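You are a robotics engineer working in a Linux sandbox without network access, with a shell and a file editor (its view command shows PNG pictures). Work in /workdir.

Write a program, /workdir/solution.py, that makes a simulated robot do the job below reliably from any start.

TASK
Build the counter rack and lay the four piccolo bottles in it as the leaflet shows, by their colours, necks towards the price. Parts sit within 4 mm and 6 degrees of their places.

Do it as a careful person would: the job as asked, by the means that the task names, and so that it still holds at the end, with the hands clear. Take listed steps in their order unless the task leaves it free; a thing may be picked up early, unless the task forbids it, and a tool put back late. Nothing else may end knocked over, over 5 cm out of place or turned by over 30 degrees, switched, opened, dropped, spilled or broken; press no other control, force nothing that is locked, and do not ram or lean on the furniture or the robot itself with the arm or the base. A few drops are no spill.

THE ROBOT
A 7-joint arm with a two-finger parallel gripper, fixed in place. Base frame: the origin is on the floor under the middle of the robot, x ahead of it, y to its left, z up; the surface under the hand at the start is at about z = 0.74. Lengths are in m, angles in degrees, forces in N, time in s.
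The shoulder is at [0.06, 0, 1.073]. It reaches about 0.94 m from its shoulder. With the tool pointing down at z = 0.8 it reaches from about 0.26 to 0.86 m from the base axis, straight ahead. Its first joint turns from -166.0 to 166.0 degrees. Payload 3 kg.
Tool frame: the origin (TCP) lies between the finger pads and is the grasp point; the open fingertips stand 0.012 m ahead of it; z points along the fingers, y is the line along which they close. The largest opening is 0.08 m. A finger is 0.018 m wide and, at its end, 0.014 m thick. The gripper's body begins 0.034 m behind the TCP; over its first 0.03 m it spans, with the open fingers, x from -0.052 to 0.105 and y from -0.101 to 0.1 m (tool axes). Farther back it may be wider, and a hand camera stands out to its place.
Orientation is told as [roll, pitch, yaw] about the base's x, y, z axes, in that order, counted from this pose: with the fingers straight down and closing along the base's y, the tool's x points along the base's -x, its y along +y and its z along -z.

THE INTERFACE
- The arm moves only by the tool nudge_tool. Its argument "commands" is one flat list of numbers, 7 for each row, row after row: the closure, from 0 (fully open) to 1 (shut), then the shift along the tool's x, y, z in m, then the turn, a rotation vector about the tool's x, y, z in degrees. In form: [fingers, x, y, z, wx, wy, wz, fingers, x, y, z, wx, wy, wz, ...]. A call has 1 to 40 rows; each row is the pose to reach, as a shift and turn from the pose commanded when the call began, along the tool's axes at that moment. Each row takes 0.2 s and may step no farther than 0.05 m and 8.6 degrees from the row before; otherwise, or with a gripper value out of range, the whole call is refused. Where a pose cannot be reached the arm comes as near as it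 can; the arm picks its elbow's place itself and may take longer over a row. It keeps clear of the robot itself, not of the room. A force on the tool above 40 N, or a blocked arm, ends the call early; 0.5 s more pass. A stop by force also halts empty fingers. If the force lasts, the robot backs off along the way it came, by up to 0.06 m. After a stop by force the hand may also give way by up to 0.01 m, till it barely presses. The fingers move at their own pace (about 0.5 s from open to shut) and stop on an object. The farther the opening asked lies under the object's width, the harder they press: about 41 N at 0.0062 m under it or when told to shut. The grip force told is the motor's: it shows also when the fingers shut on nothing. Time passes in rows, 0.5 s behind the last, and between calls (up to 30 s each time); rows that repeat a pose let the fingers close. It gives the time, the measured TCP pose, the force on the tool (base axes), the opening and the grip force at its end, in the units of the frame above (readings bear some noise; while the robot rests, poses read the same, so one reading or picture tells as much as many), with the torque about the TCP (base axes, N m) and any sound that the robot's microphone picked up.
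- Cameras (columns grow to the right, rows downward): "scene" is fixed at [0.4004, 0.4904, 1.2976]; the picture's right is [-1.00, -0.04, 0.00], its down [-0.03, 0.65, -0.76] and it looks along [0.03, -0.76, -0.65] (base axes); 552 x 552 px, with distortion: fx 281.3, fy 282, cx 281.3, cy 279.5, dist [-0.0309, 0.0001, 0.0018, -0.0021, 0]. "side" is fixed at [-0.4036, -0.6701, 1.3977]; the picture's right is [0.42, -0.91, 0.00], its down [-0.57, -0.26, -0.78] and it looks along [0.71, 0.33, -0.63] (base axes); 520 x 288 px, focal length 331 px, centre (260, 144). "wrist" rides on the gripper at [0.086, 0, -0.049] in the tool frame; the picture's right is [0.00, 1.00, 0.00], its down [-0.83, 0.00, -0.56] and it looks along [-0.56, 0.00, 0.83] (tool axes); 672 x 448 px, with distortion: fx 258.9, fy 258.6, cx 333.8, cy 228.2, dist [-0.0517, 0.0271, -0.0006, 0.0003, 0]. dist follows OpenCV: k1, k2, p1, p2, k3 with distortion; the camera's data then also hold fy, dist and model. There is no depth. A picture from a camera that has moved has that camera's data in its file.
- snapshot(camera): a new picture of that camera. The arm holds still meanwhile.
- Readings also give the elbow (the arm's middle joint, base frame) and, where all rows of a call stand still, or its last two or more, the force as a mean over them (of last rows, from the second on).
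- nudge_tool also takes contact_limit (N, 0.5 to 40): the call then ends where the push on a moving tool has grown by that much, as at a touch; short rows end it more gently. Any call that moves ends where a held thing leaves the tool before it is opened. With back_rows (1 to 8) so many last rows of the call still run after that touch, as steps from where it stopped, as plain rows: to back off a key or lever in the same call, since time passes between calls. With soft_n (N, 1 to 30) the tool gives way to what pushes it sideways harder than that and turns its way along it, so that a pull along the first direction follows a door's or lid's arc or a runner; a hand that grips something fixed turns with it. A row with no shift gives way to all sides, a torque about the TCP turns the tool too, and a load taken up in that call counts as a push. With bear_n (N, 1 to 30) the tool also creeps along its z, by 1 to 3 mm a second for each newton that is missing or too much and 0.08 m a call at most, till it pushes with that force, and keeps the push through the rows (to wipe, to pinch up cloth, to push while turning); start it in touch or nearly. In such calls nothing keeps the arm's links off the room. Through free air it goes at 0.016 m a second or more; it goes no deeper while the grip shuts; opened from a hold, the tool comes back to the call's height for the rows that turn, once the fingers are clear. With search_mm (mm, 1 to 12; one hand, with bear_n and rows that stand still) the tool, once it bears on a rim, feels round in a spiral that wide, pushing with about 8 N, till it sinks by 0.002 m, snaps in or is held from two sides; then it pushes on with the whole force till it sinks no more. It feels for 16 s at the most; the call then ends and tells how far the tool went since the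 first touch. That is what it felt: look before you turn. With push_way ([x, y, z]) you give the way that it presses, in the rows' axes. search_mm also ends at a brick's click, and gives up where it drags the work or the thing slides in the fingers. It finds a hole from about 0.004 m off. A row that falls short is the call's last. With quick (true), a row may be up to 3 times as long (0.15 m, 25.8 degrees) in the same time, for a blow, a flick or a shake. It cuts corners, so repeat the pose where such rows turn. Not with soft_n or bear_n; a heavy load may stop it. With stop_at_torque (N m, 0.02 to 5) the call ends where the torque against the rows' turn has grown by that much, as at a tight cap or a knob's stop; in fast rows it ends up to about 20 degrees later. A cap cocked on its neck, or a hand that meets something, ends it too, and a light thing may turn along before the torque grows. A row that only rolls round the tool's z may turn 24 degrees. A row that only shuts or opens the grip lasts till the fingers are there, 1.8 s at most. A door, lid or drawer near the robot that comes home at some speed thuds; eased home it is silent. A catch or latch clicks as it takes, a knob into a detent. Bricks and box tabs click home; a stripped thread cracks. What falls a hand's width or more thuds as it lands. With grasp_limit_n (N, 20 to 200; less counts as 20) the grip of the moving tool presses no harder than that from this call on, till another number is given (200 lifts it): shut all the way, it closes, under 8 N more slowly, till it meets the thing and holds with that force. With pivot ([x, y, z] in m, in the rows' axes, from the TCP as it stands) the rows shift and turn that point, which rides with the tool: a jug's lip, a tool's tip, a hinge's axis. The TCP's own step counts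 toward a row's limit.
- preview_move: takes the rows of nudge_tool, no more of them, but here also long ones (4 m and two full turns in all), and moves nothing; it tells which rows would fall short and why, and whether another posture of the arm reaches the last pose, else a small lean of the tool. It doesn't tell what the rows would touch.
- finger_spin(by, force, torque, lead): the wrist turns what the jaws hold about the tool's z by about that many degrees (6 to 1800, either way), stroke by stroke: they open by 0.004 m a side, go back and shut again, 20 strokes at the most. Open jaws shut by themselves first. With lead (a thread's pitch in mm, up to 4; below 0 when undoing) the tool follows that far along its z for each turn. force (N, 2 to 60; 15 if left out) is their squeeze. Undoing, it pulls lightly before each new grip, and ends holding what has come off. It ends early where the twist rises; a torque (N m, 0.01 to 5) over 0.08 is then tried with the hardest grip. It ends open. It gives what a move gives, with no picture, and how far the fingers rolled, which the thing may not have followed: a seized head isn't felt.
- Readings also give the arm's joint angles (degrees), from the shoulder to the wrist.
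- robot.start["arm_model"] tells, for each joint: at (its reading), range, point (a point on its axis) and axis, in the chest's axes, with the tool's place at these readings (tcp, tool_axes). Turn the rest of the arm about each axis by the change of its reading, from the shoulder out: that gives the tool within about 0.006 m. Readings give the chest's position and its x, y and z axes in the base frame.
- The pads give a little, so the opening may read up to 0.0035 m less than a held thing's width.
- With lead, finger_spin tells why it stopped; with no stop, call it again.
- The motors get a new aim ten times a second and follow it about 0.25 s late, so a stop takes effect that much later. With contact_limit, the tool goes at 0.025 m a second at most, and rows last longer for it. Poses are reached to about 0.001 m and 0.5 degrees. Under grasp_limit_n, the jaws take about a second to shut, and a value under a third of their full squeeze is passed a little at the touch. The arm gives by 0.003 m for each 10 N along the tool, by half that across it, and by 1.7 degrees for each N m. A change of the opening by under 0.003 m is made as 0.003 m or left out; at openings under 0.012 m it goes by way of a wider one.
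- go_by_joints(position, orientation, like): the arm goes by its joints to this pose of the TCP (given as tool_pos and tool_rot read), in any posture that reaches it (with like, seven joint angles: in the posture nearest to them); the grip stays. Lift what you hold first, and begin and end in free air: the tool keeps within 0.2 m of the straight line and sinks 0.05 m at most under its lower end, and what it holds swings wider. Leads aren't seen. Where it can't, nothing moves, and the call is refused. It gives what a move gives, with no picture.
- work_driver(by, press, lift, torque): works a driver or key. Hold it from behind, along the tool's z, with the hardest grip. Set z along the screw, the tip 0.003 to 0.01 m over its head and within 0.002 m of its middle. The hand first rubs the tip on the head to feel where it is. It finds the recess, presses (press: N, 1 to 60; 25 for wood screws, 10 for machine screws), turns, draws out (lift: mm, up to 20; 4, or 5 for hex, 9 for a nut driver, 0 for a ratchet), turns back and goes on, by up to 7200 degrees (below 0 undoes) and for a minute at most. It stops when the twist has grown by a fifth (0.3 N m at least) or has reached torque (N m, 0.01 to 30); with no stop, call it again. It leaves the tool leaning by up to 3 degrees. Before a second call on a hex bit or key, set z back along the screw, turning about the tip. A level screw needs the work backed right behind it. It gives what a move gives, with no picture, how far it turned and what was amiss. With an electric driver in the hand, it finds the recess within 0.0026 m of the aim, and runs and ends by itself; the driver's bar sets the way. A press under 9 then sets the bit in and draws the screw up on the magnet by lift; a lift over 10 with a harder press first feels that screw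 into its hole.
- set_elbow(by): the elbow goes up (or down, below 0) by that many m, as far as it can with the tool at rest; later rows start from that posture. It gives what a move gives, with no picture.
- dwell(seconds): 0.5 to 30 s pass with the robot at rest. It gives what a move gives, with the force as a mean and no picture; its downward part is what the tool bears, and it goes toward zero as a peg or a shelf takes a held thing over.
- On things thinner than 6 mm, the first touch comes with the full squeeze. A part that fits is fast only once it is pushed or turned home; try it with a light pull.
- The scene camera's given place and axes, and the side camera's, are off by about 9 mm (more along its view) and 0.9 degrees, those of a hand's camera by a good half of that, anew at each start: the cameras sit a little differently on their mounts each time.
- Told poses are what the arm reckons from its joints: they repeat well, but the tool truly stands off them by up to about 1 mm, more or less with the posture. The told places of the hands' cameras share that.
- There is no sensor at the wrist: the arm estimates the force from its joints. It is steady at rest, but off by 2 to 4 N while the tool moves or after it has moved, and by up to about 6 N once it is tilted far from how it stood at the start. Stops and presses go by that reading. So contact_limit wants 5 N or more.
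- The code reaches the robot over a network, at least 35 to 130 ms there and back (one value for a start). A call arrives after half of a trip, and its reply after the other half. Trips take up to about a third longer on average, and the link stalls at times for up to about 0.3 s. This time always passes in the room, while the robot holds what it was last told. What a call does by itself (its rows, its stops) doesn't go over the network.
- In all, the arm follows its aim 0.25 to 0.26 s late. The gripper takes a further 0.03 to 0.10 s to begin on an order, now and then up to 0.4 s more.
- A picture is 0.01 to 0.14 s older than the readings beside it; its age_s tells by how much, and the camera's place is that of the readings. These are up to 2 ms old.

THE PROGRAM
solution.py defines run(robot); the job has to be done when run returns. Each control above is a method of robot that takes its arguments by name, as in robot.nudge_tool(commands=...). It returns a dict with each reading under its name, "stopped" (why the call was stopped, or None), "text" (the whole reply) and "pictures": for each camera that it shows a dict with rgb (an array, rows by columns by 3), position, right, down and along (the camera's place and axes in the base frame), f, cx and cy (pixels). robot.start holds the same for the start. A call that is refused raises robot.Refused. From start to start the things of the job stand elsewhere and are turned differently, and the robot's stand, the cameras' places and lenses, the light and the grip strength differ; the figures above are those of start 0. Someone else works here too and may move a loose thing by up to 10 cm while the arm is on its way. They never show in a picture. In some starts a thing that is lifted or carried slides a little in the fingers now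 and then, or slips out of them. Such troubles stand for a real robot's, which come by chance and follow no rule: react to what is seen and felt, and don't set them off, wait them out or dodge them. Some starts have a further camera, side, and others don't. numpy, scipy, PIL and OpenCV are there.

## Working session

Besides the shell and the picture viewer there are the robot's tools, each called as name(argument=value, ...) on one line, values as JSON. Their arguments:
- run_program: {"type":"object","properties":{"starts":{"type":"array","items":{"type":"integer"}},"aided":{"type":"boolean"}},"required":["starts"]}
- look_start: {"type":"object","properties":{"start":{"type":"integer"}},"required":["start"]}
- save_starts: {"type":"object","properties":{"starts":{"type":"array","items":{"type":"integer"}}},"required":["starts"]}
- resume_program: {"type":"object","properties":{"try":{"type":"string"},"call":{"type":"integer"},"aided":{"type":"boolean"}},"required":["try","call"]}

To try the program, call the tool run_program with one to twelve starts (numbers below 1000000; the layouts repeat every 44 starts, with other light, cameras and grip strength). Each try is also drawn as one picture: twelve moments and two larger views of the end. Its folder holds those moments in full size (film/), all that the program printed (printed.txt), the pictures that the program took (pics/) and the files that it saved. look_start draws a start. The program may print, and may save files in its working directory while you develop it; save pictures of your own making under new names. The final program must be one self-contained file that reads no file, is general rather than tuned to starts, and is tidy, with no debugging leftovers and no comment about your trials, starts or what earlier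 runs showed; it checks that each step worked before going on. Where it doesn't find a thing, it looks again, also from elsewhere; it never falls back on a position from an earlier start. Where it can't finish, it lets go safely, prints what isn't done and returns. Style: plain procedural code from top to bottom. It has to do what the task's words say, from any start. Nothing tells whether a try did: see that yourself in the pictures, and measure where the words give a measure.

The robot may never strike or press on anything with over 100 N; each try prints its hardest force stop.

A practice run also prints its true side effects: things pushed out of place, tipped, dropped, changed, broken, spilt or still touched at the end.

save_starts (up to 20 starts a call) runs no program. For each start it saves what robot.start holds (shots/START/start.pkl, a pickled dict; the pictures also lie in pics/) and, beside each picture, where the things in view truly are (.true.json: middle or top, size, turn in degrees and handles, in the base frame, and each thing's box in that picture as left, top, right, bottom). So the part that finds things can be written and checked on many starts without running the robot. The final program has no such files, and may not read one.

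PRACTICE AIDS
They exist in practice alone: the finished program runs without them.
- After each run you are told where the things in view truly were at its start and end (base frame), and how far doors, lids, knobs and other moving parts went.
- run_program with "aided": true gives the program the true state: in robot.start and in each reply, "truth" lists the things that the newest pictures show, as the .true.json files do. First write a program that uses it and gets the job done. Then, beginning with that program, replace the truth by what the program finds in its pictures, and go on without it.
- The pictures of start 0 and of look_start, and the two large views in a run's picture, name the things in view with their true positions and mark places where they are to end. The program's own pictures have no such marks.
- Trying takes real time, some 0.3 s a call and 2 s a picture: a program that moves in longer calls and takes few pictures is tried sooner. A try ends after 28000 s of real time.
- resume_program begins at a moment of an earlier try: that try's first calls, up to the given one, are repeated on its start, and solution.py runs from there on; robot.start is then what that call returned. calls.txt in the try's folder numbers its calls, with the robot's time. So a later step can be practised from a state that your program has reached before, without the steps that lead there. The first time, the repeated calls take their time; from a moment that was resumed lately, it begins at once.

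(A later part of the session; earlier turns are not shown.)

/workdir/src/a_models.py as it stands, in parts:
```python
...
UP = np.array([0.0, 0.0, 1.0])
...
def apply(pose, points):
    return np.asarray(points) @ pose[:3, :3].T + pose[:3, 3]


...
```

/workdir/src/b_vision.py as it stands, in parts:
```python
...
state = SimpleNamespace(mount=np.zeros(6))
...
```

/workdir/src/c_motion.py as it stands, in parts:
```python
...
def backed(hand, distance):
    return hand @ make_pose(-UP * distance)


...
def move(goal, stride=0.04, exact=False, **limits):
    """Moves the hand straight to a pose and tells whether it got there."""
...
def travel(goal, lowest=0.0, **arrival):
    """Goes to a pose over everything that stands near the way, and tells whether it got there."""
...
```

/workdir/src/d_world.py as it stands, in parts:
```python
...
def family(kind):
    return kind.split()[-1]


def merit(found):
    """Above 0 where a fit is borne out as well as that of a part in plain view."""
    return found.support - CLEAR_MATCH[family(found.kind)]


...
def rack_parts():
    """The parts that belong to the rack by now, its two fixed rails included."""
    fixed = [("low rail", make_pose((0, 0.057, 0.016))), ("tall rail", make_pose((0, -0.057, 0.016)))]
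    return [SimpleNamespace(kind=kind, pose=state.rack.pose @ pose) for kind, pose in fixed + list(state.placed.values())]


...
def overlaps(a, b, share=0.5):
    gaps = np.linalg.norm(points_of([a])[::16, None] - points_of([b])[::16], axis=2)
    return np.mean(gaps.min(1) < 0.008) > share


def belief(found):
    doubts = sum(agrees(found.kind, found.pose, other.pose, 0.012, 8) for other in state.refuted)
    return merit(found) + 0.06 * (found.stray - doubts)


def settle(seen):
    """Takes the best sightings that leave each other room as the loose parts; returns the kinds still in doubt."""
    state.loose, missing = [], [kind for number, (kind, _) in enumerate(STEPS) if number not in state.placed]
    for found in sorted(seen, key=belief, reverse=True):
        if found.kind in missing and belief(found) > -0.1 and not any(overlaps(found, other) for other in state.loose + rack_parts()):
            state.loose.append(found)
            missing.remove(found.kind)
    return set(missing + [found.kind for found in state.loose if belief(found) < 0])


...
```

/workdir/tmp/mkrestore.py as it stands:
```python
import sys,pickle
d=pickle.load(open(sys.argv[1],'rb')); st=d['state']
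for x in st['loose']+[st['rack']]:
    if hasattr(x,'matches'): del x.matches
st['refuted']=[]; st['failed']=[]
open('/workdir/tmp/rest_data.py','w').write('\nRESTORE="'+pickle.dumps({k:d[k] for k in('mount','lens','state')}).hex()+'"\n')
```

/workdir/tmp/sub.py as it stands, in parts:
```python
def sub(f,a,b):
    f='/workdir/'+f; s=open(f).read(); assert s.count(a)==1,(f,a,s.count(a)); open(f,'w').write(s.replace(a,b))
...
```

```bash
cd /workdir && cat src/e_plan.py src/f_work.py; cat build.sh
```

```text
# ---------------------------------------------------------------- choosing a grasp

WIDTH = {"bottle": 0.052, "post": 0.02, "rail": 0.018}
OPENINGS = {"bottle": (0.061, 0.057), "post": (0.036, 0.028), "rail": (0.036, 0.027)}


def squared(part):
    """A part's pose; a round one is turned about its axis till its x is level."""
    if family(part.kind) == "rail":
        return part.pose
    axis, pose = part.pose[:3, 2], part.pose.copy()
    across = unit(np.cross(UP if abs(axis[2]) < 0.98 else level(azimuth(pose[:3, 3])), axis))
    pose[:3, :2] = np.c_[across, np.cross(axis, across)]
    return pose


def grip_on_round(along, spin, side, lean):
    """The hand across a round part: how far along its axis and round it, which way round, and leaning how much."""
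    return make_pose(UP * along, yaw=spin) @ make_pose(roll=90) @ make_pose(yaw=side) @ make_pose(pitch=lean)


def grips(kind):
    """The ways to hold a part, as (cost, pose of the hand in the part's frame)."""
    if family(kind) == "rail":
        height = 0.017 if kind == "low rail" else 0.023
        return [(abs(along) * 40, tool_pose((along, 0, height), side, lean))
                for along, side, lean in product((0, -0.01, 0.01, -0.066, 0.066), (0, 180), (0, -15, 15))]
    if kind == "post":
        leans = (-90, -80, -70, -55, -45, -40, -32, -24, 24, 32, 40, 45, 55, 70, 80, 90)
        return [(0, grip_on_round(-0.017 * np.sign(lean * side), spin, side, lean))
                for spin, side, lean in product(range(0, 360, 15), (-90, 90), leans)]
    ways = product((-0.02, -0.035, -0.008, -0.05), range(-24, 25, 8), (-90, 90), (0, -8, 8), (0, 0.006))
    return [(abs(along + 0.02) * 100 + shallow * 600, backed(grip_on_round(along, spin, side, lean), shallow))
            for along, spin, side, lean, shallow in ways]


def likenesses(kind):
    """The turns that leave a part as it is, as (cost, turn); a bottle's label is best kept up."""
    if family(kind) == "rail":
        return [(0, make_pose(yaw=turn)) for turn in (0, 180)]
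    if kind == "post":
        return [(0, make_pose(roll=flip, yaw=spin)) for flip in (0, 180) for spin in range(0, 360, 15)]
    return [(abs(spin) / 4, make_pose(yaw=spin)) for spin in range(-24, 25, 8)]


def effort(hand, opening, points, floor, brush=0.001):
    """How awkward a pose of the hand is; infinite where it is out of reach or more than brushes the points."""
    place, lean = hand[:3, 3], angle_between(hand[:3, 2], -UP)
    outwards = -hand[:3, 2] @ level(azimuth(place))
    if lean > 70 or outwards > 0.45 or stretch(hand) > 0.713 or apply(hand, hand_corners(opening))[:, 2].min() < floor:
        return np.inf
    room = clearance(hand, opening, points)
    twist = wrap(tool_angles(hand)[2] - azimuth(place) - 47) + 47
    cost = lean / 10 + abs(twist - 10) / 90 + max(abs(twist - 47) - 155, 0) / 10 + max(stretch(hand) - 0.695, 0) * 150
    return cost + max(0.008 - room, 0) * 400 + max(-room, 0) * 3000 if room > -brush else np.inf


def points_near(place, but=None):
    points = points_of([thing for thing in [state.rack] + state.loose if thing is not but])
    if but is not None and but.stray:
        points = np.r_[points, state.holders]
    return points[np.linalg.norm(points - place, axis=1) < 0.22][::3]


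def seatings(number, in_hand, points=None):
    """The ways to seat a held part, cheapest first, as (cost, the part's pose in the plinth's frame)."""
    kind, slot = STEPS[number]
    points = points_near((state.rack.pose @ slot)[:3, 3]) if points is None else points
    options = []
    for cost, turn in likenesses(kind):
        hand = state.rack.pose @ slot @ turn @ np.linalg.inv(in_hand)
        options.append((cost + effort(hand, OPENINGS[family(kind)][0], points, TABLE + 0.03), slot @ turn))
    return sorted((option for option in options if option[0] < np.inf), key=lambda option: option[0])


def grasps(part, brush):
    """The ways to take a part where it lies, cheapest first, as (cost, pose of the hand, opening).

    Every grasp that failed there makes the next one ask for more room and prefer another way.
    """
    pose, points = squared(part), points_near(part.pose[:3, 3], part)
    floor = points_of([part])[:, 2].min() + 0.002
    failed = [hand for hand in state.failed if np.linalg.norm(hand[:3, 3] - pose[:3, 3]) < 0.04]
    options = []
    for cost, grip in grips(part.kind):
        hand = pose @ grip
        rise = max(floor + 0.0005 - apply(hand, hand_corners(0.03))[:, 2].min(), 0)
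        if hand[2, 2] < -0.5 and rise < 0.008:
            hand = shifted(hand, UP * rise)
            cost += sum(1 + 3 * np.allclose(hand, other, atol=0.02) for other in failed)
            options += [(cost + rank + effort(hand, opening, points, floor, brush - 0.0015 * len(failed)), hand, opening)
                        for rank, opening in enumerate(OPENINGS[family(part.kind)])]
    return sorted((option for option in options if option[0] < np.inf), key=lambda option: option[0])


def plans(parts, numbers, brush):
    """The ways to bring one of the parts to one of the places, cheapest first."""
    found = []
    for rank, number in enumerate(numbers):
        seated = SimpleNamespace(kind=STEPS[number][0], pose=state.rack.pose @ STEPS[number][1])
        for part in parts:
            if any(overlaps(seated, other, 0.02) for other in state.loose if other is not part):
                continue
            points, known = points_near(seated.pose[:3, 3], part), {}
            for cost, hand, opening in grasps(part, brush)[:160]:
                in_hand = np.linalg.inv(hand) @ squared(part)
                key = tuple(np.round(in_hand[:3, 2:], 2).flat)
                if key not in known:
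                    known[key] = seatings(number, in_hand, points)
                if known[key]:
                    cost += known[key][0][0] + 2 * rank - 5 * part.stray + 10 * np.linalg.norm(part.pose[:3, 3] - seated.pose[:3, 3])
                    found.append(SimpleNamespace(cost=cost, part=part, number=number, in_hand=in_hand, opening=opening))
    return sorted(found, key=lambda plan: plan.cost)


def drags(bottle):
    """The ways to draw a hemmed-in bottle by its neck to where there is more room, best first."""
    pose, points, own = squared(bottle), points_near(bottle.pose[:3, 3], bottle), points_of([bottle])[::8]
    others, floor, options = KDTree(np.r_[points, [UP * 2]]), own[:, 2].min() + 0.002, []
    body = MODELS[bottle.kind].points[::8, 2] < 0
    for aside, ahead in product((0, -0.03, 0.03, -0.055, 0.055), (0, 0.04, 0.09, 0.13, -0.04)):
        shift = (pose[:3, 0] * aside + pose[:3, 2] * ahead) * [1, 1, 0]
        gaps = np.array([others.query(own + shift * share + 0.006 * UP)[0] for share in np.linspace(0, 1, 7)])
        gain = min(gaps[-1, body].min(), 0.025) - gaps[0, body].min()
        outwards = np.linalg.norm(pose[:3, 3] + shift - state.rack.pose[:3, 3]) - np.linalg.norm(pose[:3, 3] - state.rack.pose[:3, 3])
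        if gain < 0.004 or gaps.min() < min(gaps[0].min() - 0.001, 0.004):
            continue
        for along, spin, side in product((0.052, 0.066), (0, -16, 16), (-90, 90)):
            hand = pose @ grip_on_round(along, spin, side, 0)
            cost = effort(hand, 0.035, points, floor) + effort(shifted(hand, shift), 0.035, points, floor)
            cost += 20 * np.linalg.norm(shift) + 40 * max(outwards, 0) - 500 * gain
            options.append(SimpleNamespace(cost=cost, part=bottle, shift=shift, in_hand=np.linalg.inv(hand) @ pose))
    return sorted((option for option in options if option.cost < np.inf), key=lambda option: option.cost)


def tipping_arc(hand, way, cover, height):
    """Poses of fingertips that keep pressing on a part while it turns over its lower edge; at first they turn with it."""
    corner = hand[:3, 3] - 0.012 * UP - 0.009 * way
    pivot, poses = corner + cover * way - height * UP, []
    for angle in range(0, 68, 4):
        turn, lean = (stepped(np.eye(4), np.r_[0, 0, 0, np.cross(UP, way) * by]) for by in (angle, min(angle, 25)))
        poses.append(shifted(lean @ shifted(hand, -corner), pivot + apply(turn, corner - pivot) - 0.0018 * UP))
    return poses


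def fingertip_places(rail, cover):
    """The ways to set the shut fingers on a fallen rail, so far over the edge that it is to tip over; cheapest first."""
    own, points = points_of([rail]), points_near(rail.pose[:3, 3], rail)
    across, options = unit(np.cross(UP, rail.pose[:3, 0])), []
    for way, along, side in product((across, -across), (0, -0.04, 0.04, -0.066, 0.066), (0, 180)):
        section = own[abs(MODELS[rail.kind].points[:, 0] - along) < 0.006]
        edge = section[np.argmax(section @ (way + UP))]
        edge += rail.pose[:3, 0] * (along - (edge - rail.pose[:3, 3]) @ rail.pose[:3, 0])
        height = edge[2] - own[:, 2].min()
        hand = tool_pose(edge + (0.009 - cover) * way + 0.012 * UP, heading(way) + side)
        cost = 20 * abs(along) + sum(effort(pose, 0, points, TABLE) for pose in tipping_arc(hand, way, cover, height)[::8])
        if cost < np.inf and way @ rail.pose[:3, 2] < 0.3:
            options.append(SimpleNamespace(cost=cost, part=rail, way=way, height=height, in_hand=np.linalg.inv(hand) @ rail.pose))
    return sorted(options, key=lambda option: option.cost)


# ---------------------------------------------------------------- taking and seating parts

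def holding():
    if state.held and state.reading["grip_width"] < 0.005:
        state.held = None
    return state.held is not None


def measure_hold(view):
    """Updates where the held part sits in the hand, and tells whether the picture bears that out."""
    kind, pose = state.held.kind, view.hand @ state.held.pose
    doubt = (0.003, 0.0015, 0.003, 0.7, 2.5, 0.7)
    sagged = [shifted(pose, -UP * sag) for sag in np.arange(0, 0.035 if kind == "post" else 0.01, 0.006)]
    found = best_fit([view], kind, sagged, doubt, axes=view.hand)
    if merit(found) < -0.2:
        swung = [stepped(view.hand, (along, 0, sag, 0, turn, 0)) @ state.held.pose
                 for along in (0, -0.012, 0.012) for sag in (0, 0.012) for turn in (0, -10, 10, -20, 20, -32, 32)]
        found = max(found, best_fit([view], kind, swung, doubt, axes=view.hand), key=merit)
    if merit(found) > -0.28:
        state.held.pose = np.linalg.inv(view.hand) @ found.pose
    return merit(found) > -0.28


def approach(plan):
    """Brings the hand before a part, following it by eye; returns the grasp, or None if the part is not there."""
    part = plan.part
    for _ in range(4):
        before = backed(squared(part) @ np.linalg.inv(plan.in_hand), 0.075)
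        if is_at(before, 0.03, 15):
            arrived = move(before, contact_limit=14)
        else:
            arrived = travel(before, lowest=1.05, contact_limit=14) if part.stray or merit(part) < 0 else travel(before)
        if not arrived:
            state.failed.append(backed(before, -0.075))
            return None
        view = look()
        found = locate(view, part)
        twin = {"low rail": "tall rail", "tall rail": "low rail"}.get(part.kind)
        mistaken = twin and fit([view], twin, found.pose, FINE, screens_for(part)).support > found.support
        if mistaken or shows_other_colour(view, found) or merit(found) < -0.12 - 0.1 * part.stray:
            state.refuted.append(part)
            forget(part)
            return None
        settled = agrees(part.kind, part.pose, found.pose, 0.008, 4)
        if merit(found) > -0.12:
            part.pose = found.pose
        if settled:
            return squared(part) @ np.linalg.inv(plan.in_hand)
    return None


def pick(plan):
    """Takes a part and lifts it clear; tells whether it is in the hand."""
    part, grasp = plan.part, approach(plan)
    if grasp is None:
        return False
    set_fingers(plan.opening)
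    if not part.stray:
        move(backed(grasp, 0.04), exact=True)
    move(grasp, stride=0.005, contact_limit=12)
    there = is_at(grasp, 0.009, 2.5)
    if there:
        found = best_fit([look()], part.kind, [part.pose], FINE, screens_for(part))
        there = (part.stray or merit(found) > -0.28) and agrees(part.kind, part.pose, found.pose, 0.006, 6)
    if not there or abs(set_fingers(0) - WIDTH[family(part.kind)]) > 0.004:
        state.failed.append(grasp)
        let_go(plan.opening)
        return False
    forget(part)
    state.held = SimpleNamespace(kind=part.kind, pose=np.linalg.inv(state.hand) @ squared(part), home=squared(part))
    move(shifted(state.hand, UP * 0.035), stride=0.01)
    if holding():
        measure_hold(look())
    return holding()


def let_go(opening):
    set_fingers(opening)
    state.held = None
    move(backed(state.hand, 0.075), stride=0.02)
    set_fingers(OPEN)


def line_up(number):
    """Brings the held part just over its place; returns the pose of the hand that will seat it, or None."""
    kind, slot = STEPS[number]
    high = max(points_of([state.rack])[:, 2].max() - apply(state.rack.pose @ slot, MODELS[kind].points)[:, 2].min(), 0.03) + 0.015
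    rack, options, gap = state.rack.pose, seatings(number, state.held.pose), high
    for _ in range(10):
        if not options:
            return None
        above = shifted(rack @ options[0][1] @ np.linalg.inv(state.held.pose), UP * gap)
        arrived = travel(above) if gap == high else move(above, exact=True, stride=0.02)
        if not holding():
            return None
        if not arrived:
            options = options[1:] + options[:1]
            continue
        view = look()
        measure_hold(view)
        rack = locate_rack(view)
        if rack is None:
            if not find_rack_again() or not holding():
                return None
            rack, options, gap = state.rack.pose, seatings(number, state.held.pose), high
            continue
        seat = rack @ options[0][1] @ np.linalg.inv(state.held.pose)
        if gap < high and is_at(shifted(seat, UP * gap), 0.003, 1.5):
            move(shifted(seat, UP * 0.017), exact=True)
            return seat
        gap = 0.022 if is_at(shifted(seat, UP * gap), 0.012, 6) else gap
    return None


def lower_into(seat):
    """Lowers the held part; if it catches, pushes lightly, then feels for the holes.  Tells whether it went down."""
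    move(shifted(seat, -UP * 0.002), stride=0.003, contact_limit=10)
    for search in {}, {"search_mm": 3}:
        if holding() and state.hand[2, 3] - seat[2, 3] > 0.004 and family(state.held.kind) != "bottle":
            way = [float(value) for value in -state.hand[2, :3]]
            note(state.robot.nudge_tool(commands=rows_for([state.hand] * 10), bear_n=12, push_way=way, **search))
    return state.hand[2, 3] - seat[2, 3] < 0.004


def put_back():
    """Sets the held part down where it was taken from, or else on the spot."""
    home = state.held.home @ np.linalg.inv(state.held.pose)
    opening = OPENINGS[family(state.held.kind)][0]
    if travel(shifted(home, UP * 0.03), exact=True) and holding():
        lower_into(home)
    let_go(opening)


def place(number):
    """Seats the held part, and tells whether it then sits as it should."""
    for _ in range(4):
        seat = line_up(number)
        if seat is None:
            break
        if lower_into(seat) and holding():
            let_go(OPENINGS[family(state.held.kind)][0])
            return check_place(number, [look()])
        if not holding():
            break
        move(shifted(state.hand, UP * 0.03), stride=0.01)
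    if holding():
        put_back()
    return False


def draw_clear(bottles):
    """Draws one of the bottles by its neck away from what it lies against; tells whether there was a way to try."""
    plan = min((option for bottle in bottles for option in drags(bottle)), key=lambda option: option.cost, default=None)
    grasp = approach(plan) if plan else None
    if grasp is None:
        return plan is not None
    set_fingers(0.035)
    if move(grasp, stride=0.005, contact_limit=12) and abs(set_fingers(0) - 0.026) < 0.004:
        raised = shifted(state.hand, 0.008 * UP)
        move(raised, stride=0.004)
        move(shifted(raised, plan.shift), stride=0.005, contact_limit=12)
        plan.part.pose = shifted(plan.part.pose, state.hand[:3, 3] - raised[:3, 3])
        move(shifted(state.hand, -0.008 * UP), stride=0.002, contact_limit=8)
    let_go(0.035)
    return True


def roll_over(rail):
    """Tips a fallen rail a quarter turn towards its base, and tries again while it is seen lying as before."""
    for cover in 0.011, 0.01, 0.012, 0.009, 0.0105:
        options = fingertip_places(rail, cover)
        touch = approach(options[0]) if options else None
        if touch is None:
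            break
        set_fingers(0)
        move(shifted(touch, UP * 0.012), exact=True)
        if not move(shifted(touch, -UP * 0.006), stride=0.002, contact_limit=6) and is_at(touch, 0.005, 2):
            note(state.robot.nudge_tool(commands=rows_for(tipping_arc(state.hand, options[0].way, cover, options[0].height))))
        move(shifted(state.hand, UP * 0.06))
        move(backed(touch, 0.075))
        set_fingers(OPEN)
    forget(rail)


def find_everything():
    """Finds the plinth and the loose parts, and tells whether the work can begin."""
    bearings = sorted((45, 0, -45), key=lambda bearing: abs(bearing - azimuth(state.hand[:3, 3]))) + [-22, 22, 70, -70]
    if not any(find_rack(bearings) and calibrate_on_rack() for _ in range(3)):
        return False
    survey()
    posts = [part for part in state.loose if part.kind == "post"]
    state.holders = np.concatenate([state.holders] + [HOLDER + [*post.pose[:2, 3], TABLE] for post in posts])
    return True


def rearrange(parts):
    """Tries to bring a part that cannot be taken into a better position; tells whether there was a way to try."""
    if parts and family(parts[0].kind) == "rail" and parts[0].pose[2, 2] < 0.8:
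        roll_over(parts[0])
        return True
    return draw_clear([part for part in parts if family(part.kind) == "bottle"])


def build():
    """Works through the steps; after a setback it takes stock again and goes on from what it sees."""
    setbacks = 0
    while setbacks < 32 and (next_steps() or inspect_rack() and next_steps()):
        numbers = next_steps()
        parts = [part for part in state.loose if part.kind == STEPS[numbers[0]][0]]
        options = plans(parts, numbers, 0.001)
        if not options and not rearrange(parts):
            options = plans(parts, numbers, 0.005)
        if options and pick(options[0]) and place(options[0].number):
            continue
        setbacks += 1 if options else 4
        spot = state.hand[:3, 3]
        rise_to(0.95)
        set_fingers(OPEN)
        if np.linalg.norm((spot - state.rack.pose[:3, 3])[:2]) < 0.22 or not options:
            inspect_rack()
        if next_steps():
            survey(spot, aside=(0, 8, -8)[setbacks % 3])


def run(robot):
    state.robot, state.opening, state.mount = robot, OPEN, np.zeros(6)
    state.rack, state.held, state.placed, state.loose, state.refuted, state.failed = None, None, {}, [], [], []
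    state.holders = np.zeros((0, 3))
    note(robot.start)
    state.lens = np.linalg.inv(state.hand) @ told_pose(robot.start["pictures"]["wrist"])
    update_rack_model()

    try:
        rise_to(1.08)
        if find_everything():
            build()
        else:
            print("The plinth was not found.")
    except robot.Refused as refusal:
        print("A move was refused:", refusal)
        if holding():
            put_back()
    rise_to(1.05)
    for number, (kind, _) in enumerate(STEPS):
        if number not in state.placed:
            print(f"Not done: step {number + 1}, a {kind}.")
#!/bin/bash
# build.sh [dev files...]: with no arguments builds the clean solution.py
cd /workdir; cat src/[a-y]_*.py "$@" > solution.py; python -m pyflakes solution.py 2>/dev/null; python -c "import ast;ast.parse(open('solution.py').read())"; wc -l solution.py
```

```bash
cd /workdir && for f in tmp/sub.py tmp/sm.sh tmp/dg.sh tmp/ctx.sh tmp/devhook.py tmp/drop.py tmp/cfg.py tmp/fake.py tmp/show.py tmp/h.py; do echo "=== $f"; cat $f; done; ls runs | tail -40
```

```text
=== tmp/sub.py
def sub(f,a,b):
    f='/workdir/'+f; s=open(f).read(); assert s.count(a)==1,(f,a,s.count(a)); open(f,'w').write(s.replace(a,b))
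def subf(f,name,new):
    """replace a whole top-level function"""
    import re
    f='/workdir/'+f; s=open(f).read()
    m=re.search(r'^def '+name+r'\(.*?(?=^\S|\Z)',s[0:],re.S|re.M) 
    i=s.index('def '+name+'(') if s.startswith('def '+name+'(') else s.index('\ndef '+name+'(')+1
    m=re.search(r'\n\n\n(?=\S)',s[i:]); j=i+m.start()+1 if m else len(s)
    open(f,'w').write(s[:i]+new.strip('\n')+'\n'+s[j:])
=== tmp/sm.sh
#!/bin/bash
# short digest of the logs
for d in "$@"; do echo "== $d $(cat $d/printed.txt | tr '\n' ' ' | cut -c1-200)"; grep -v '^ *\[' $d/log.txt | grep -E '> survey|> find_rack|< (pick|place|lower_into|measure_hold|calibrate_on_rack|find_rack|roll_over|inspect_rack) False|line_up None|put_back|roll_over|plans \[\]' | cut -c1-90 | uniq -c | head -${N:-14}; echo "picks $(grep -c '> pick' $d/log.txt) search $(grep -c search_mm $d/log.txt)"; done
=== tmp/dg.sh
#!/bin/bash
# digest of a run with mishaps
for d in "$@"; do echo "== $d"; grep -E 'DROP|left the tool|> pick.*[0-9]s inhand|< (pick|place|lower_into|measure_hold) False|line_up None|roll_over|^      [a-z].*[0-9]s$|TRUTH.* (8[0-9]|9[0-9]|1[0-7][0-9]|[2-7][0-9]) [0-9]+$|plans \[\]|passed its limit|blocked|put_back|search_mm|find_rack' $d/log.txt | grep -v 'TRUTH piccolo.* 90 [0-9]*$' | sed -E 's/ q \[[^]]*\]//; s/ cpu[0-9.]+//; s/\] t .*STOP stopped in row [0-9]+:/]/; s/\] t .*search_mm.*/] search/' | cut -c1-125 | uniq | head -${N:-40}; done
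=== tmp/ctx.sh
#!/bin/bash
# ctx.sh run pattern before after [nth]
n=$(grep -n -m${5:-1} -- "$2" $1/log.txt | tail -1 | cut -d: -f1); sed -n "$((n-$3)),$((n+$4))p" $1/log.txt | sed 's/ q \[[^]]*\]//' | cut -c1-${W:-170}; echo
=== tmp/devhook.py


import pickle as _pickle, time as _time
_log=open('log.txt','w',buffering=1); _dev=SimpleNamespace(seen=[],n=0,truth=None,calls=0,depth=0)
np.set_printoptions(suppress=True,linewidth=250,precision=2)
def log(*a): print(' '*_dev.depth,*a,file=_log)
def _ps(p): return f"({' '.join(f'{x*1000:.1f}' for x in p[:3,3])} | {' '.join(f'{x:.1f}' for x in Rotation.from_matrix(p[:3,:3]).as_euler('xyz',degrees=True))})"
def _s(x):
    if isinstance(x,np.ndarray): return _ps(x) if x.shape==(4,4) else str(x)
    if isinstance(x,SimpleNamespace):
        if hasattr(x,'light'): return 'view'
        if not hasattr(x,'kind') and not hasattr(x,'number'): return 'opt'
        if hasattr(x,'number'): return f'plan {x.cost:.1f} #{x.number} o{x.opening} {_s(x.part)} inhand{_ps(x.in_hand)}'
        return f"{x.kind}{_ps(x.pose)}"+(f' m{merit(x):+.2f}/{x.extent:.0f}' +'s'*getattr(x,'stray',0) if hasattr(x,'support') else '')
    if isinstance(x,(list,tuple)): return '['+', '.join(_s(y) for y in x[:3])+(f' ..{len(x)}]' if len(x)>3 else ']')
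    return str(x)
class _Spy:
    def __init__(s,r): s.r=r; s.start=r.start; s.Refused=r.Refused
    def __getattr__(s,name):
        def call(**kw):
            _dev.calls+=1
            r=getattr(s.r,name)(**kw)
            if r.get('truth'): _dev.truth=r['truth']
            if name=='snapshot' and r.get('truth'): _watch(r['truth'])
            if name=='snapshot':
                _dev.n+=1
                d={'pictures':r['pictures'],'truth':r.get('truth'),'lens':state.lens,'mount':state.mount,'last':{k:v for k,v in state.reading.items() if k not in('pictures','arm_model')},
                   'state':{k:getattr(state,k,None) for k in('rack','held','placed','loose','refuted','failed')}}
                _pickle.dump(d,open(f'{_dev.n:03d}.pkl','wb')); log(f'[{_dev.calls}] pic',_dev.n)
            elif name=='preview_move': log(f'[{_dev.calls}] preview',r['text'])
            else:
                extra=[l for l in r['text'].split('\n') if l.split(':')[0] not in r and not l.startswith('stops so')]
                log(f'[{_dev.calls}] t',r['t'],len(kw.get('commands',[]))//7,{k:v for k,v in kw.items() if k!='commands'} or '',r['tool_pos'],r['tool_rot'],'F',r['wrist_force'],'w',r['grip_width'],'q',[round(q) for q in r['joint angles']],('STOP '+r['stopped']) if r['stopped'] else '',extra or '')
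            return r
        return call
def _trace(name,enter=True,after=None):
    f=globals().get(name)
    if f is None: return
    def g(*a,**k):
        if enter: log('>',name,*[_s(x) for x in a])
        _dev.depth+=1; t=_time.process_time()
        try: r=f(*a,**k)
        finally: _dev.depth-=1
        log('<',name,_s(r),f'cpu{_time.process_time()-t:.1f}' if enter else '',after(a,r) if after else '')
        return r
    globals()[name]=g
def _hold(a,r): return _ps(state.held.pose)
for _n in ('find_rack','pick','place','put_back','lower_into','roll_over','draw_clear','inspect_rack','check_place'): _trace(_n)
_trace('calibrate_on_rack',after=lambda a,r:(state.mount*[1e3,1e3,1e3,1,1,1],_ps(state.rack.pose)))
_trace('survey',after=lambda a,r:''.join('\n      '+_s(x) for x in state.loose))
for _n in ('best_fit','plans','line_up'): _trace(_n,False)
_trace('measure_hold',False,_hold)
_run=run
def run(robot):
    _dev.seen+=robot.start.get('truth') or []
    try: _run(_Spy(robot))
    finally:
        for n,(k,p) in sorted(state.placed.items()): log('placed',n,k,_ps(p))
        print('placed',len(state.placed),'pics',_dev.n,'cpu',round(_time.process_time()),_verdict())
def _verdict():
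    T=_dev.truth or []; P=[t for t in T if 'plinth' in t['name']]
    if not P: return ''
    R=np.linalg.inv(make_pose(np.array(P[0]['centre'])-[0,0,.027],yaw=P[0]['yaw'])); out=[]
    for k,p in STEPS:
        c=p[:3,3]+UP*{'low rail':.013,'tall rail':.019}.get(k,0)
        out.append(min([np.linalg.norm(apply(R,t['centre'])-c) for t in T if family(k) in t['name']]+[.099]))
    return 'err '+' '.join(f'{e*1000:.0f}' for e in out)
def _watch(T):
    for t in T:
        if not any(k in t['name'] for k in('rack','cradle','piccolo','parts board','leaflet')): continue
        same=[o for o in _dev.seen if o['name']==t['name']]
        d=min([np.linalg.norm(np.subtract(o['centre'],t['centre'])) for o in same]+[9])
        if d>.003 and np.linalg.norm(state.hand[:3,3]-t['centre'])>(.045 if state.held else 0): log('TRUTH',t['name'],t['centre'],t['yaw'],t['tilt'],f'{d*1000:.0f}')
        if d>.003: _dev.seen.append(t)
=== tmp/drop.py


_rng=np.random.default_rng(SEED); _dropped=set(); _pick=pick
def pick(plan):
    ok=_pick(plan)
    if ok and plan.number in DROP and plan.number not in _dropped:
        _dropped.add(plan.number); fam=family(state.held.kind)
        to=(state.rack.pose[:3,3]-state.hand[:3,3])*[1,1,0]
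        up=_rng.uniform(*UPS); share=_rng.uniform(*SHARE)
        move(shifted(state.hand,UP*up))
        if share>0.15:
            top=points_of([state.rack])[:,2].max()+.045+up/2
            rise_to(top); move(shifted(state.hand,to*share))
        else: move(shifted(state.hand,to*share+np.r_[_rng.normal(size=2)*.006,0]))
        if fam=="rail": move(shifted(state.hand,UP*.04)); move(state.hand@make_pose(roll=_rng.choice([-1,1])*_rng.uniform(*ROLL)))
        log('DROP',plan.number,round(up,3),round(share,2))
        set_fingers(.062 if fam=='bottle' else OPEN); state.held=None
        return False
    return ok
=== tmp/cfg.py

SEED=int(time.time()*1000)%100000 if (time:=__import__('time')) else 0
DROP={0,1,8,9}; UPS=(.0,.05); SHARE=(0,1.1); ROLL=(0,1)
FPICK={0,1,3,6,7,8}; FPLACE={0,1,4,6,9}
=== tmp/fake.py


_frng=np.random.default_rng(SEED+1); _fdone=set(); _fpick=pick; _fplace=place
def _offset(about):
    d=_frng.choice([.012,.02,.035,.06,.074,.1])*level(_frng.uniform(0,360)); y=_frng.choice([0,0,1])*_frng.uniform(-25,25)
    log('FAKE',d*1000,round(y)); return make_pose(about*[1,1,0]+d,yaw=y)@make_pose(-about*[1,1,0])
def pick(plan):
    if plan.number in FPICK and ('p',plan.number) not in _fdone:
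        _fdone.add(('p',plan.number)); T=_offset(plan.part.pose[:3,3]); bottle=family(plan.part.kind)=='bottle'
        for p in ([q for q in state.loose if (family(q.kind)=='bottle')==bottle] if _frng.random()<.6 or plan.part.kind=='post' else [plan.part]): p.pose=T@p.pose
    return _fpick(plan)
def place(number):
    if number in FPLACE and number not in _fdone:
        _fdone.add(number); state.rack.pose=_offset(state.rack.pose[:3,3])@state.rack.pose
    return _fplace(number)
=== tmp/show.py
import sys,cv2,numpy as np,pickle,glob
out=sys.argv[1]; nc=int(sys.argv[2]); sc=float(sys.argv[3]); ims=[]
for a in sys.argv[4:]:
    f=glob.glob(a+'*.pkl')[0]; im=pickle.load(open(f,'rb'))['pictures']['wrist']['rgb'][:,:,::-1]
    im=cv2.resize(im,None,fx=sc,fy=sc,interpolation=cv2.INTER_AREA if sc<1 else cv2.INTER_CUBIC); cv2.putText(im,f[5:-4],(3,14),0,.45,(0,255,255),1); ims.append(im)
while len(ims)%nc: ims.append(ims[0]*0)
cv2.imwrite(out,np.vstack([np.hstack(ims[i:i+nc]) for i in range(0,len(ims),nc)]))
=== tmp/h.py
import sys,glob,pickle,time,types,os
import numpy as np,cv2
S=types.ModuleType('S')
exec(compile(''.join(open(f).read() for f in sorted(glob.glob('/workdir/src/[a-y]_*.py'))),'S','exec'),S.__dict__)
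globals().update({k:v for k,v in S.__dict__.items() if not k.startswith('__')})
def hand_from(pic):
    A=np.array([pic['right'],pic['down'],pic['along']]).T; B=np.array([[0,1,0],[-.8269,0,-.5623],[-.5623,0,.8269]]).T
    H=np.eye(4); H[:3,:3]=Rotation.from_matrix(A@B.T).as_matrix(); H[:3,3]=pic['position']-H[:3,:3]@[.0849,0.0006,-.0492]; return H
def ld(f):
    r=pickle.load(open(glob.glob(f+'*.pkl' if not f.endswith('.pkl') else f)[0],'rb')); pic=r['pictures']['wrist']; L=r.get('last')
    H=make_pose(L['tool_pos'],*L['tool_rot'])@FINGERS_DOWN if L else hand_from(pic)
    state.lens=r['lens'] if 'lens' in r else np.linalg.inv(H)@told_pose(pic); v=make_view(pic,H,L['grip_width'] if L else .08); v.rgb=pic['rgb']; v.name=f
    v.truth=[t for t in (r.get('truth') or (L or {}).get('truth') or []) if any(k in t['name'] for k in('rack','cradle','piccolo'))]
    return v
def true_things(v):
    out=[]; b=iter(['green','pink','pink','green'])
    for t in v.truth:
        c=np.array(t['centre']); n=t['name']
        if 'plinth' in n: k,p='rack',make_pose(c-[0,0,.027],yaw=t['yaw'])
        elif 'post' in n: k,p='post',make_pose(c)
        elif 'rail' in n: k=n.replace('cradle ',''); p=make_pose(c-[0,0,t['size'][2]/2],yaw=t['yaw'])
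        else: k,p=next(b)+' bottle',make_pose(c,pitch=90,yaw=t['yaw']-90)
        out.append(SimpleNamespace(kind=k,pose=p,tilt=t['tilt']))
    return out
def draw(v,things,sc=2,screens=(),im=None):
    if im is None: im=cv2.resize(v.rgb[:,:,::-1],None,fx=sc,fy=sc,interpolation=cv2.INTER_CUBIC)
    for t in things:
        p,n,w=outline(v,t.kind,t.pose,list(screens)+faces_of([o for o in things if o is not t]))
        for q in project(v,apply(t.pose,p)): cv2.circle(im,tuple(int(x) for x in np.rint(((q+.5)*sc-.5)*8)),5,(255,255,0),-1,cv2.LINE_AA,3)
    return im
np.set_printoptions(suppress=True,linewidth=200,precision=3)
012_start53
012_start54
012_start6
012_start8
013_start55
013_start56
013_start57
014_start58
014_start59
014_start60
015_start59
016_start59
017_start59
018_start59
019_start59
020_start59
021_start59
022_start59
023_start0
023_start14
023_start16
023_start18
023_start22
023_start28
023_start29
023_start7
024_start16
025_start10
025_start16
025_start26
025_start3
026_start11
026_start12
026_start13
027_start12
028_start12
029_start11
029_start13
029_start15
029_start17
```

View /workdir/start0/pics/000_scene.png

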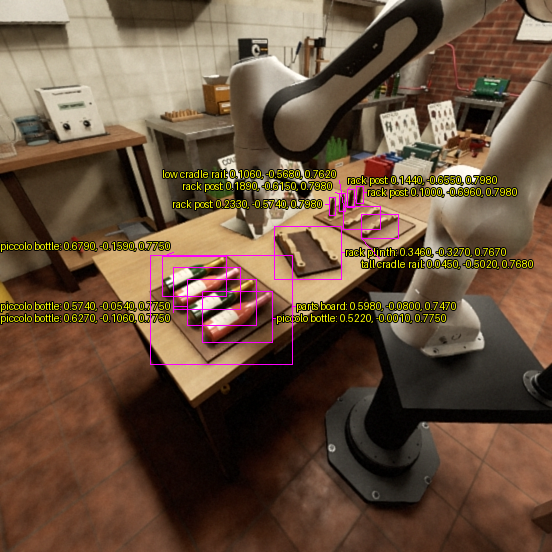

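```bash
cd /workdir && cat tmp/leafs.py; ls; ls shots | head -50
```

```text
import pickle,numpy as np,cv2,json,glob
def proj(pic,P):
    d=P-pic['position']; x=d@pic['right'];y=d@pic['down'];z=d@pic['along']; x=x/z;y=y/z
    k1,k2,p1,p2,k3=pic.get('dist',np.zeros(5)); r=x*x+y*y; s=1+k1*r+k2*r*r
    return np.stack([pic['f']*(x*s+2*p1*x*y+p2*(r+2*x*x))+pic['cx'],pic.get('fy',pic['f'])*(y*s+p1*(r+2*y*y)+2*p2*x*y)+pic['cy']],-1)
ims=[]
for i in range(32):
    s=pickle.load(open(f'shots/{i}/start.pkl','rb')); th={}
    for f in glob.glob(f'shots/{i}/pics/*.true.json'):
        for t in json.load(open(f))['things']: th[(t['name'],tuple(t['centre']))]=t
    T=list(th.values())
    b=np.mean([t['centre'] for t in T if 'bottle' in t['name']],0); p=np.mean([t['centre'] for t in T if 'post' in t['name']],0); pl=[t for t in T if 'plinth' in t['name']][0]
    r=np.mean([t['centre'] for t in T if 'rail' in t['name']],0)
    v=b-(r*2+p)/3; v[2]=0; D=np.linalg.norm(v); v/=D; u=np.array([v[1],-v[0],0])
    c=np.array(pl['centre'])+u*0.29; c[2]=0.873
    if i>19: print(i,pl['centre'],pl['yaw'],b.round(2),p.round(2),round(D,3),list(s['pictures']),s['tool_pos'],s['pictures']['scene']['position'])
    up=u*0.35+np.array([0,0,.94])
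    X,Y=np.meshgrid(np.linspace(.3,-.3,400),np.linspace(.17,-.17,226))
    P=c+X[...,None]*v+Y[...,None]*up
    best=None
    for n in ('scene',):
        pic=s['pictures'][n]; uv=proj(pic,P).astype('f4')
        im=cv2.remap(pic['rgb'],uv[...,0],uv[...,1],cv2.INTER_CUBIC)[:,:,::-1].copy()
    cv2.putText(im,str(i),(5,25),0,.8,(0,255,255),2); ims.append(im)
cv2.imwrite('tmp/b.png',np.vstack([np.hstack(ims[i:i+4]) for i in range(0,32,4)]))
aided.py
build.sh
lib0.py
pics
runs
shots
solution.py
src
start0
tmp
0
1
10
11
12
13
14
15
16
17
18
19
2
20
21
22
23
24
25
26
27
28
29
3
30
31
4
5
6
7
8
9
```

```bash
cd /workdir && export OMP_NUM_THREADS=1 && python tmp/leafs.py >/dev/null && echo ok
```

```text
ok
```

View /workdir/tmp/b.png

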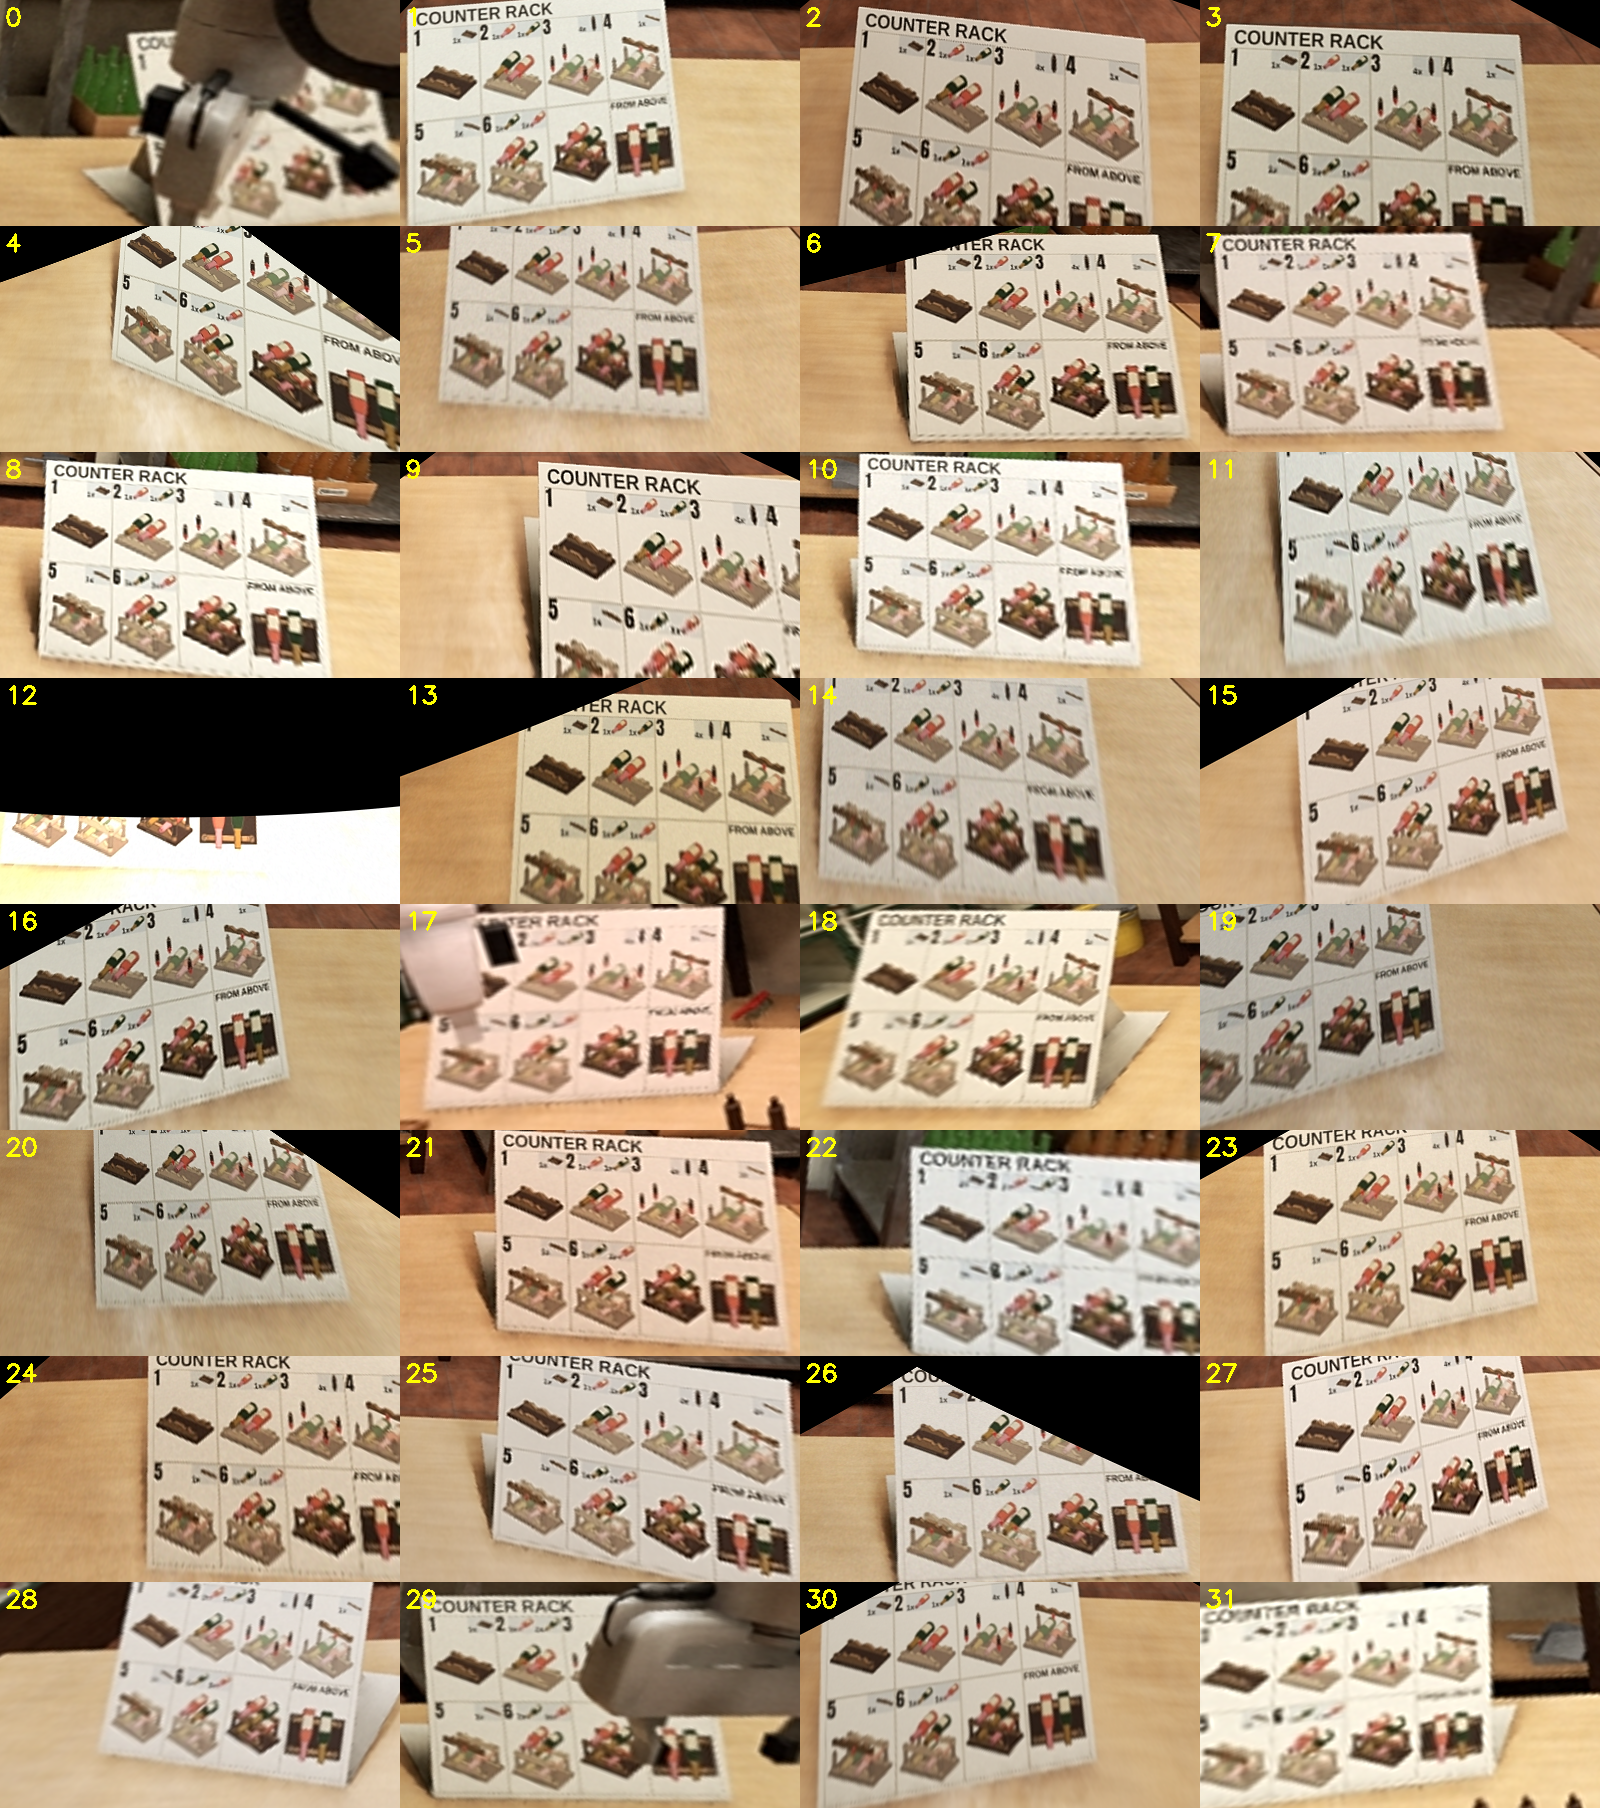

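```bash
cd /workdir/tmp && cat > ed.py <<'EOF'
from sub import *
sub('src/f_work.py','''            arrived = travel(before, lowest=1.05, contact_limit=14) if part.stray or merit(part) < 0 else travel(before)
''','''            arrived = travel(before, lowest=1.05, contact_limit=14) if state.setbacks or merit(part) < 0 else travel(before)
''')
sub('src/f_work.py','''    if not part.stray:
        move(backed(grasp, 0.04), exact=True)
    move(grasp, stride=0.005, contact_limit=12)
''','''    if move(backed(grasp, 0.04), exact=True, contact_limit=14) or not state.reading["stopped"]:
        move(grasp, stride=0.005, contact_limit=12)
''')
sub('src/f_work.py','''    setbacks = 0
    while setbacks < 32 and''','''    while state.setbacks < 32 and''')
sub('src/f_work.py','''        setbacks += 1 if options else 4''','''        state.setbacks += 1 if options else 4''')
sub('src/f_work.py','''(0, 8, -8)[setbacks % 3])''','''(0, 8, -8)[state.setbacks % 3])''')
sub('src/f_work.py','''    state.holders = np.zeros((0, 3))
''','''    state.holders, state.setbacks = np.zeros((0, 3)), 0
''')
sub('src/d_world.py','''def belief(found):''','''def clashes(a, b):
    """Whether two parts cannot both lie where they were seen."""
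    if family(a.kind) == family(b.kind) == "bottle":
        cores = [apply(part.pose, np.linspace(-0.08, 0, 9)[:, None] * UP) for part in (a, b)]
        return np.linalg.norm(cores[0][:, None] - cores[1], axis=2).min() < 0.035
    return overlaps(a, b)


def belief(found):''')
sub('src/d_world.py','''not any(overlaps(found, other) for other in state.loose + rack_parts())''','''not any(clashes(found, other) for other in state.loose + rack_parts())''')
EOF
python ed.py && cd .. && ./build.sh tmp/devhook.py; grep -n "setbacks" tmp/restore.py tmp/mkrestore.py; cat tmp/restore.py
```

```text
1332 solution.py


_find=find_everything
def find_everything():
    import glob
    d=_pickle.loads(bytes.fromhex(RESTORE)); state.mount,state.lens=d['mount'],d['lens']
    for k,x in d['state'].items(): setattr(state,k,x)
    state.failed=[]; state.refuted=[]; state.opening=min(state.reading['grip_width'],OPEN)
    update_rack_model(); survey(); return True
_run2=run
def run(robot):
    robot.start.setdefault('pictures',{})['wrist']=robot.snapshot(camera='wrist')['pictures']['wrist']; _run2(robot)
```

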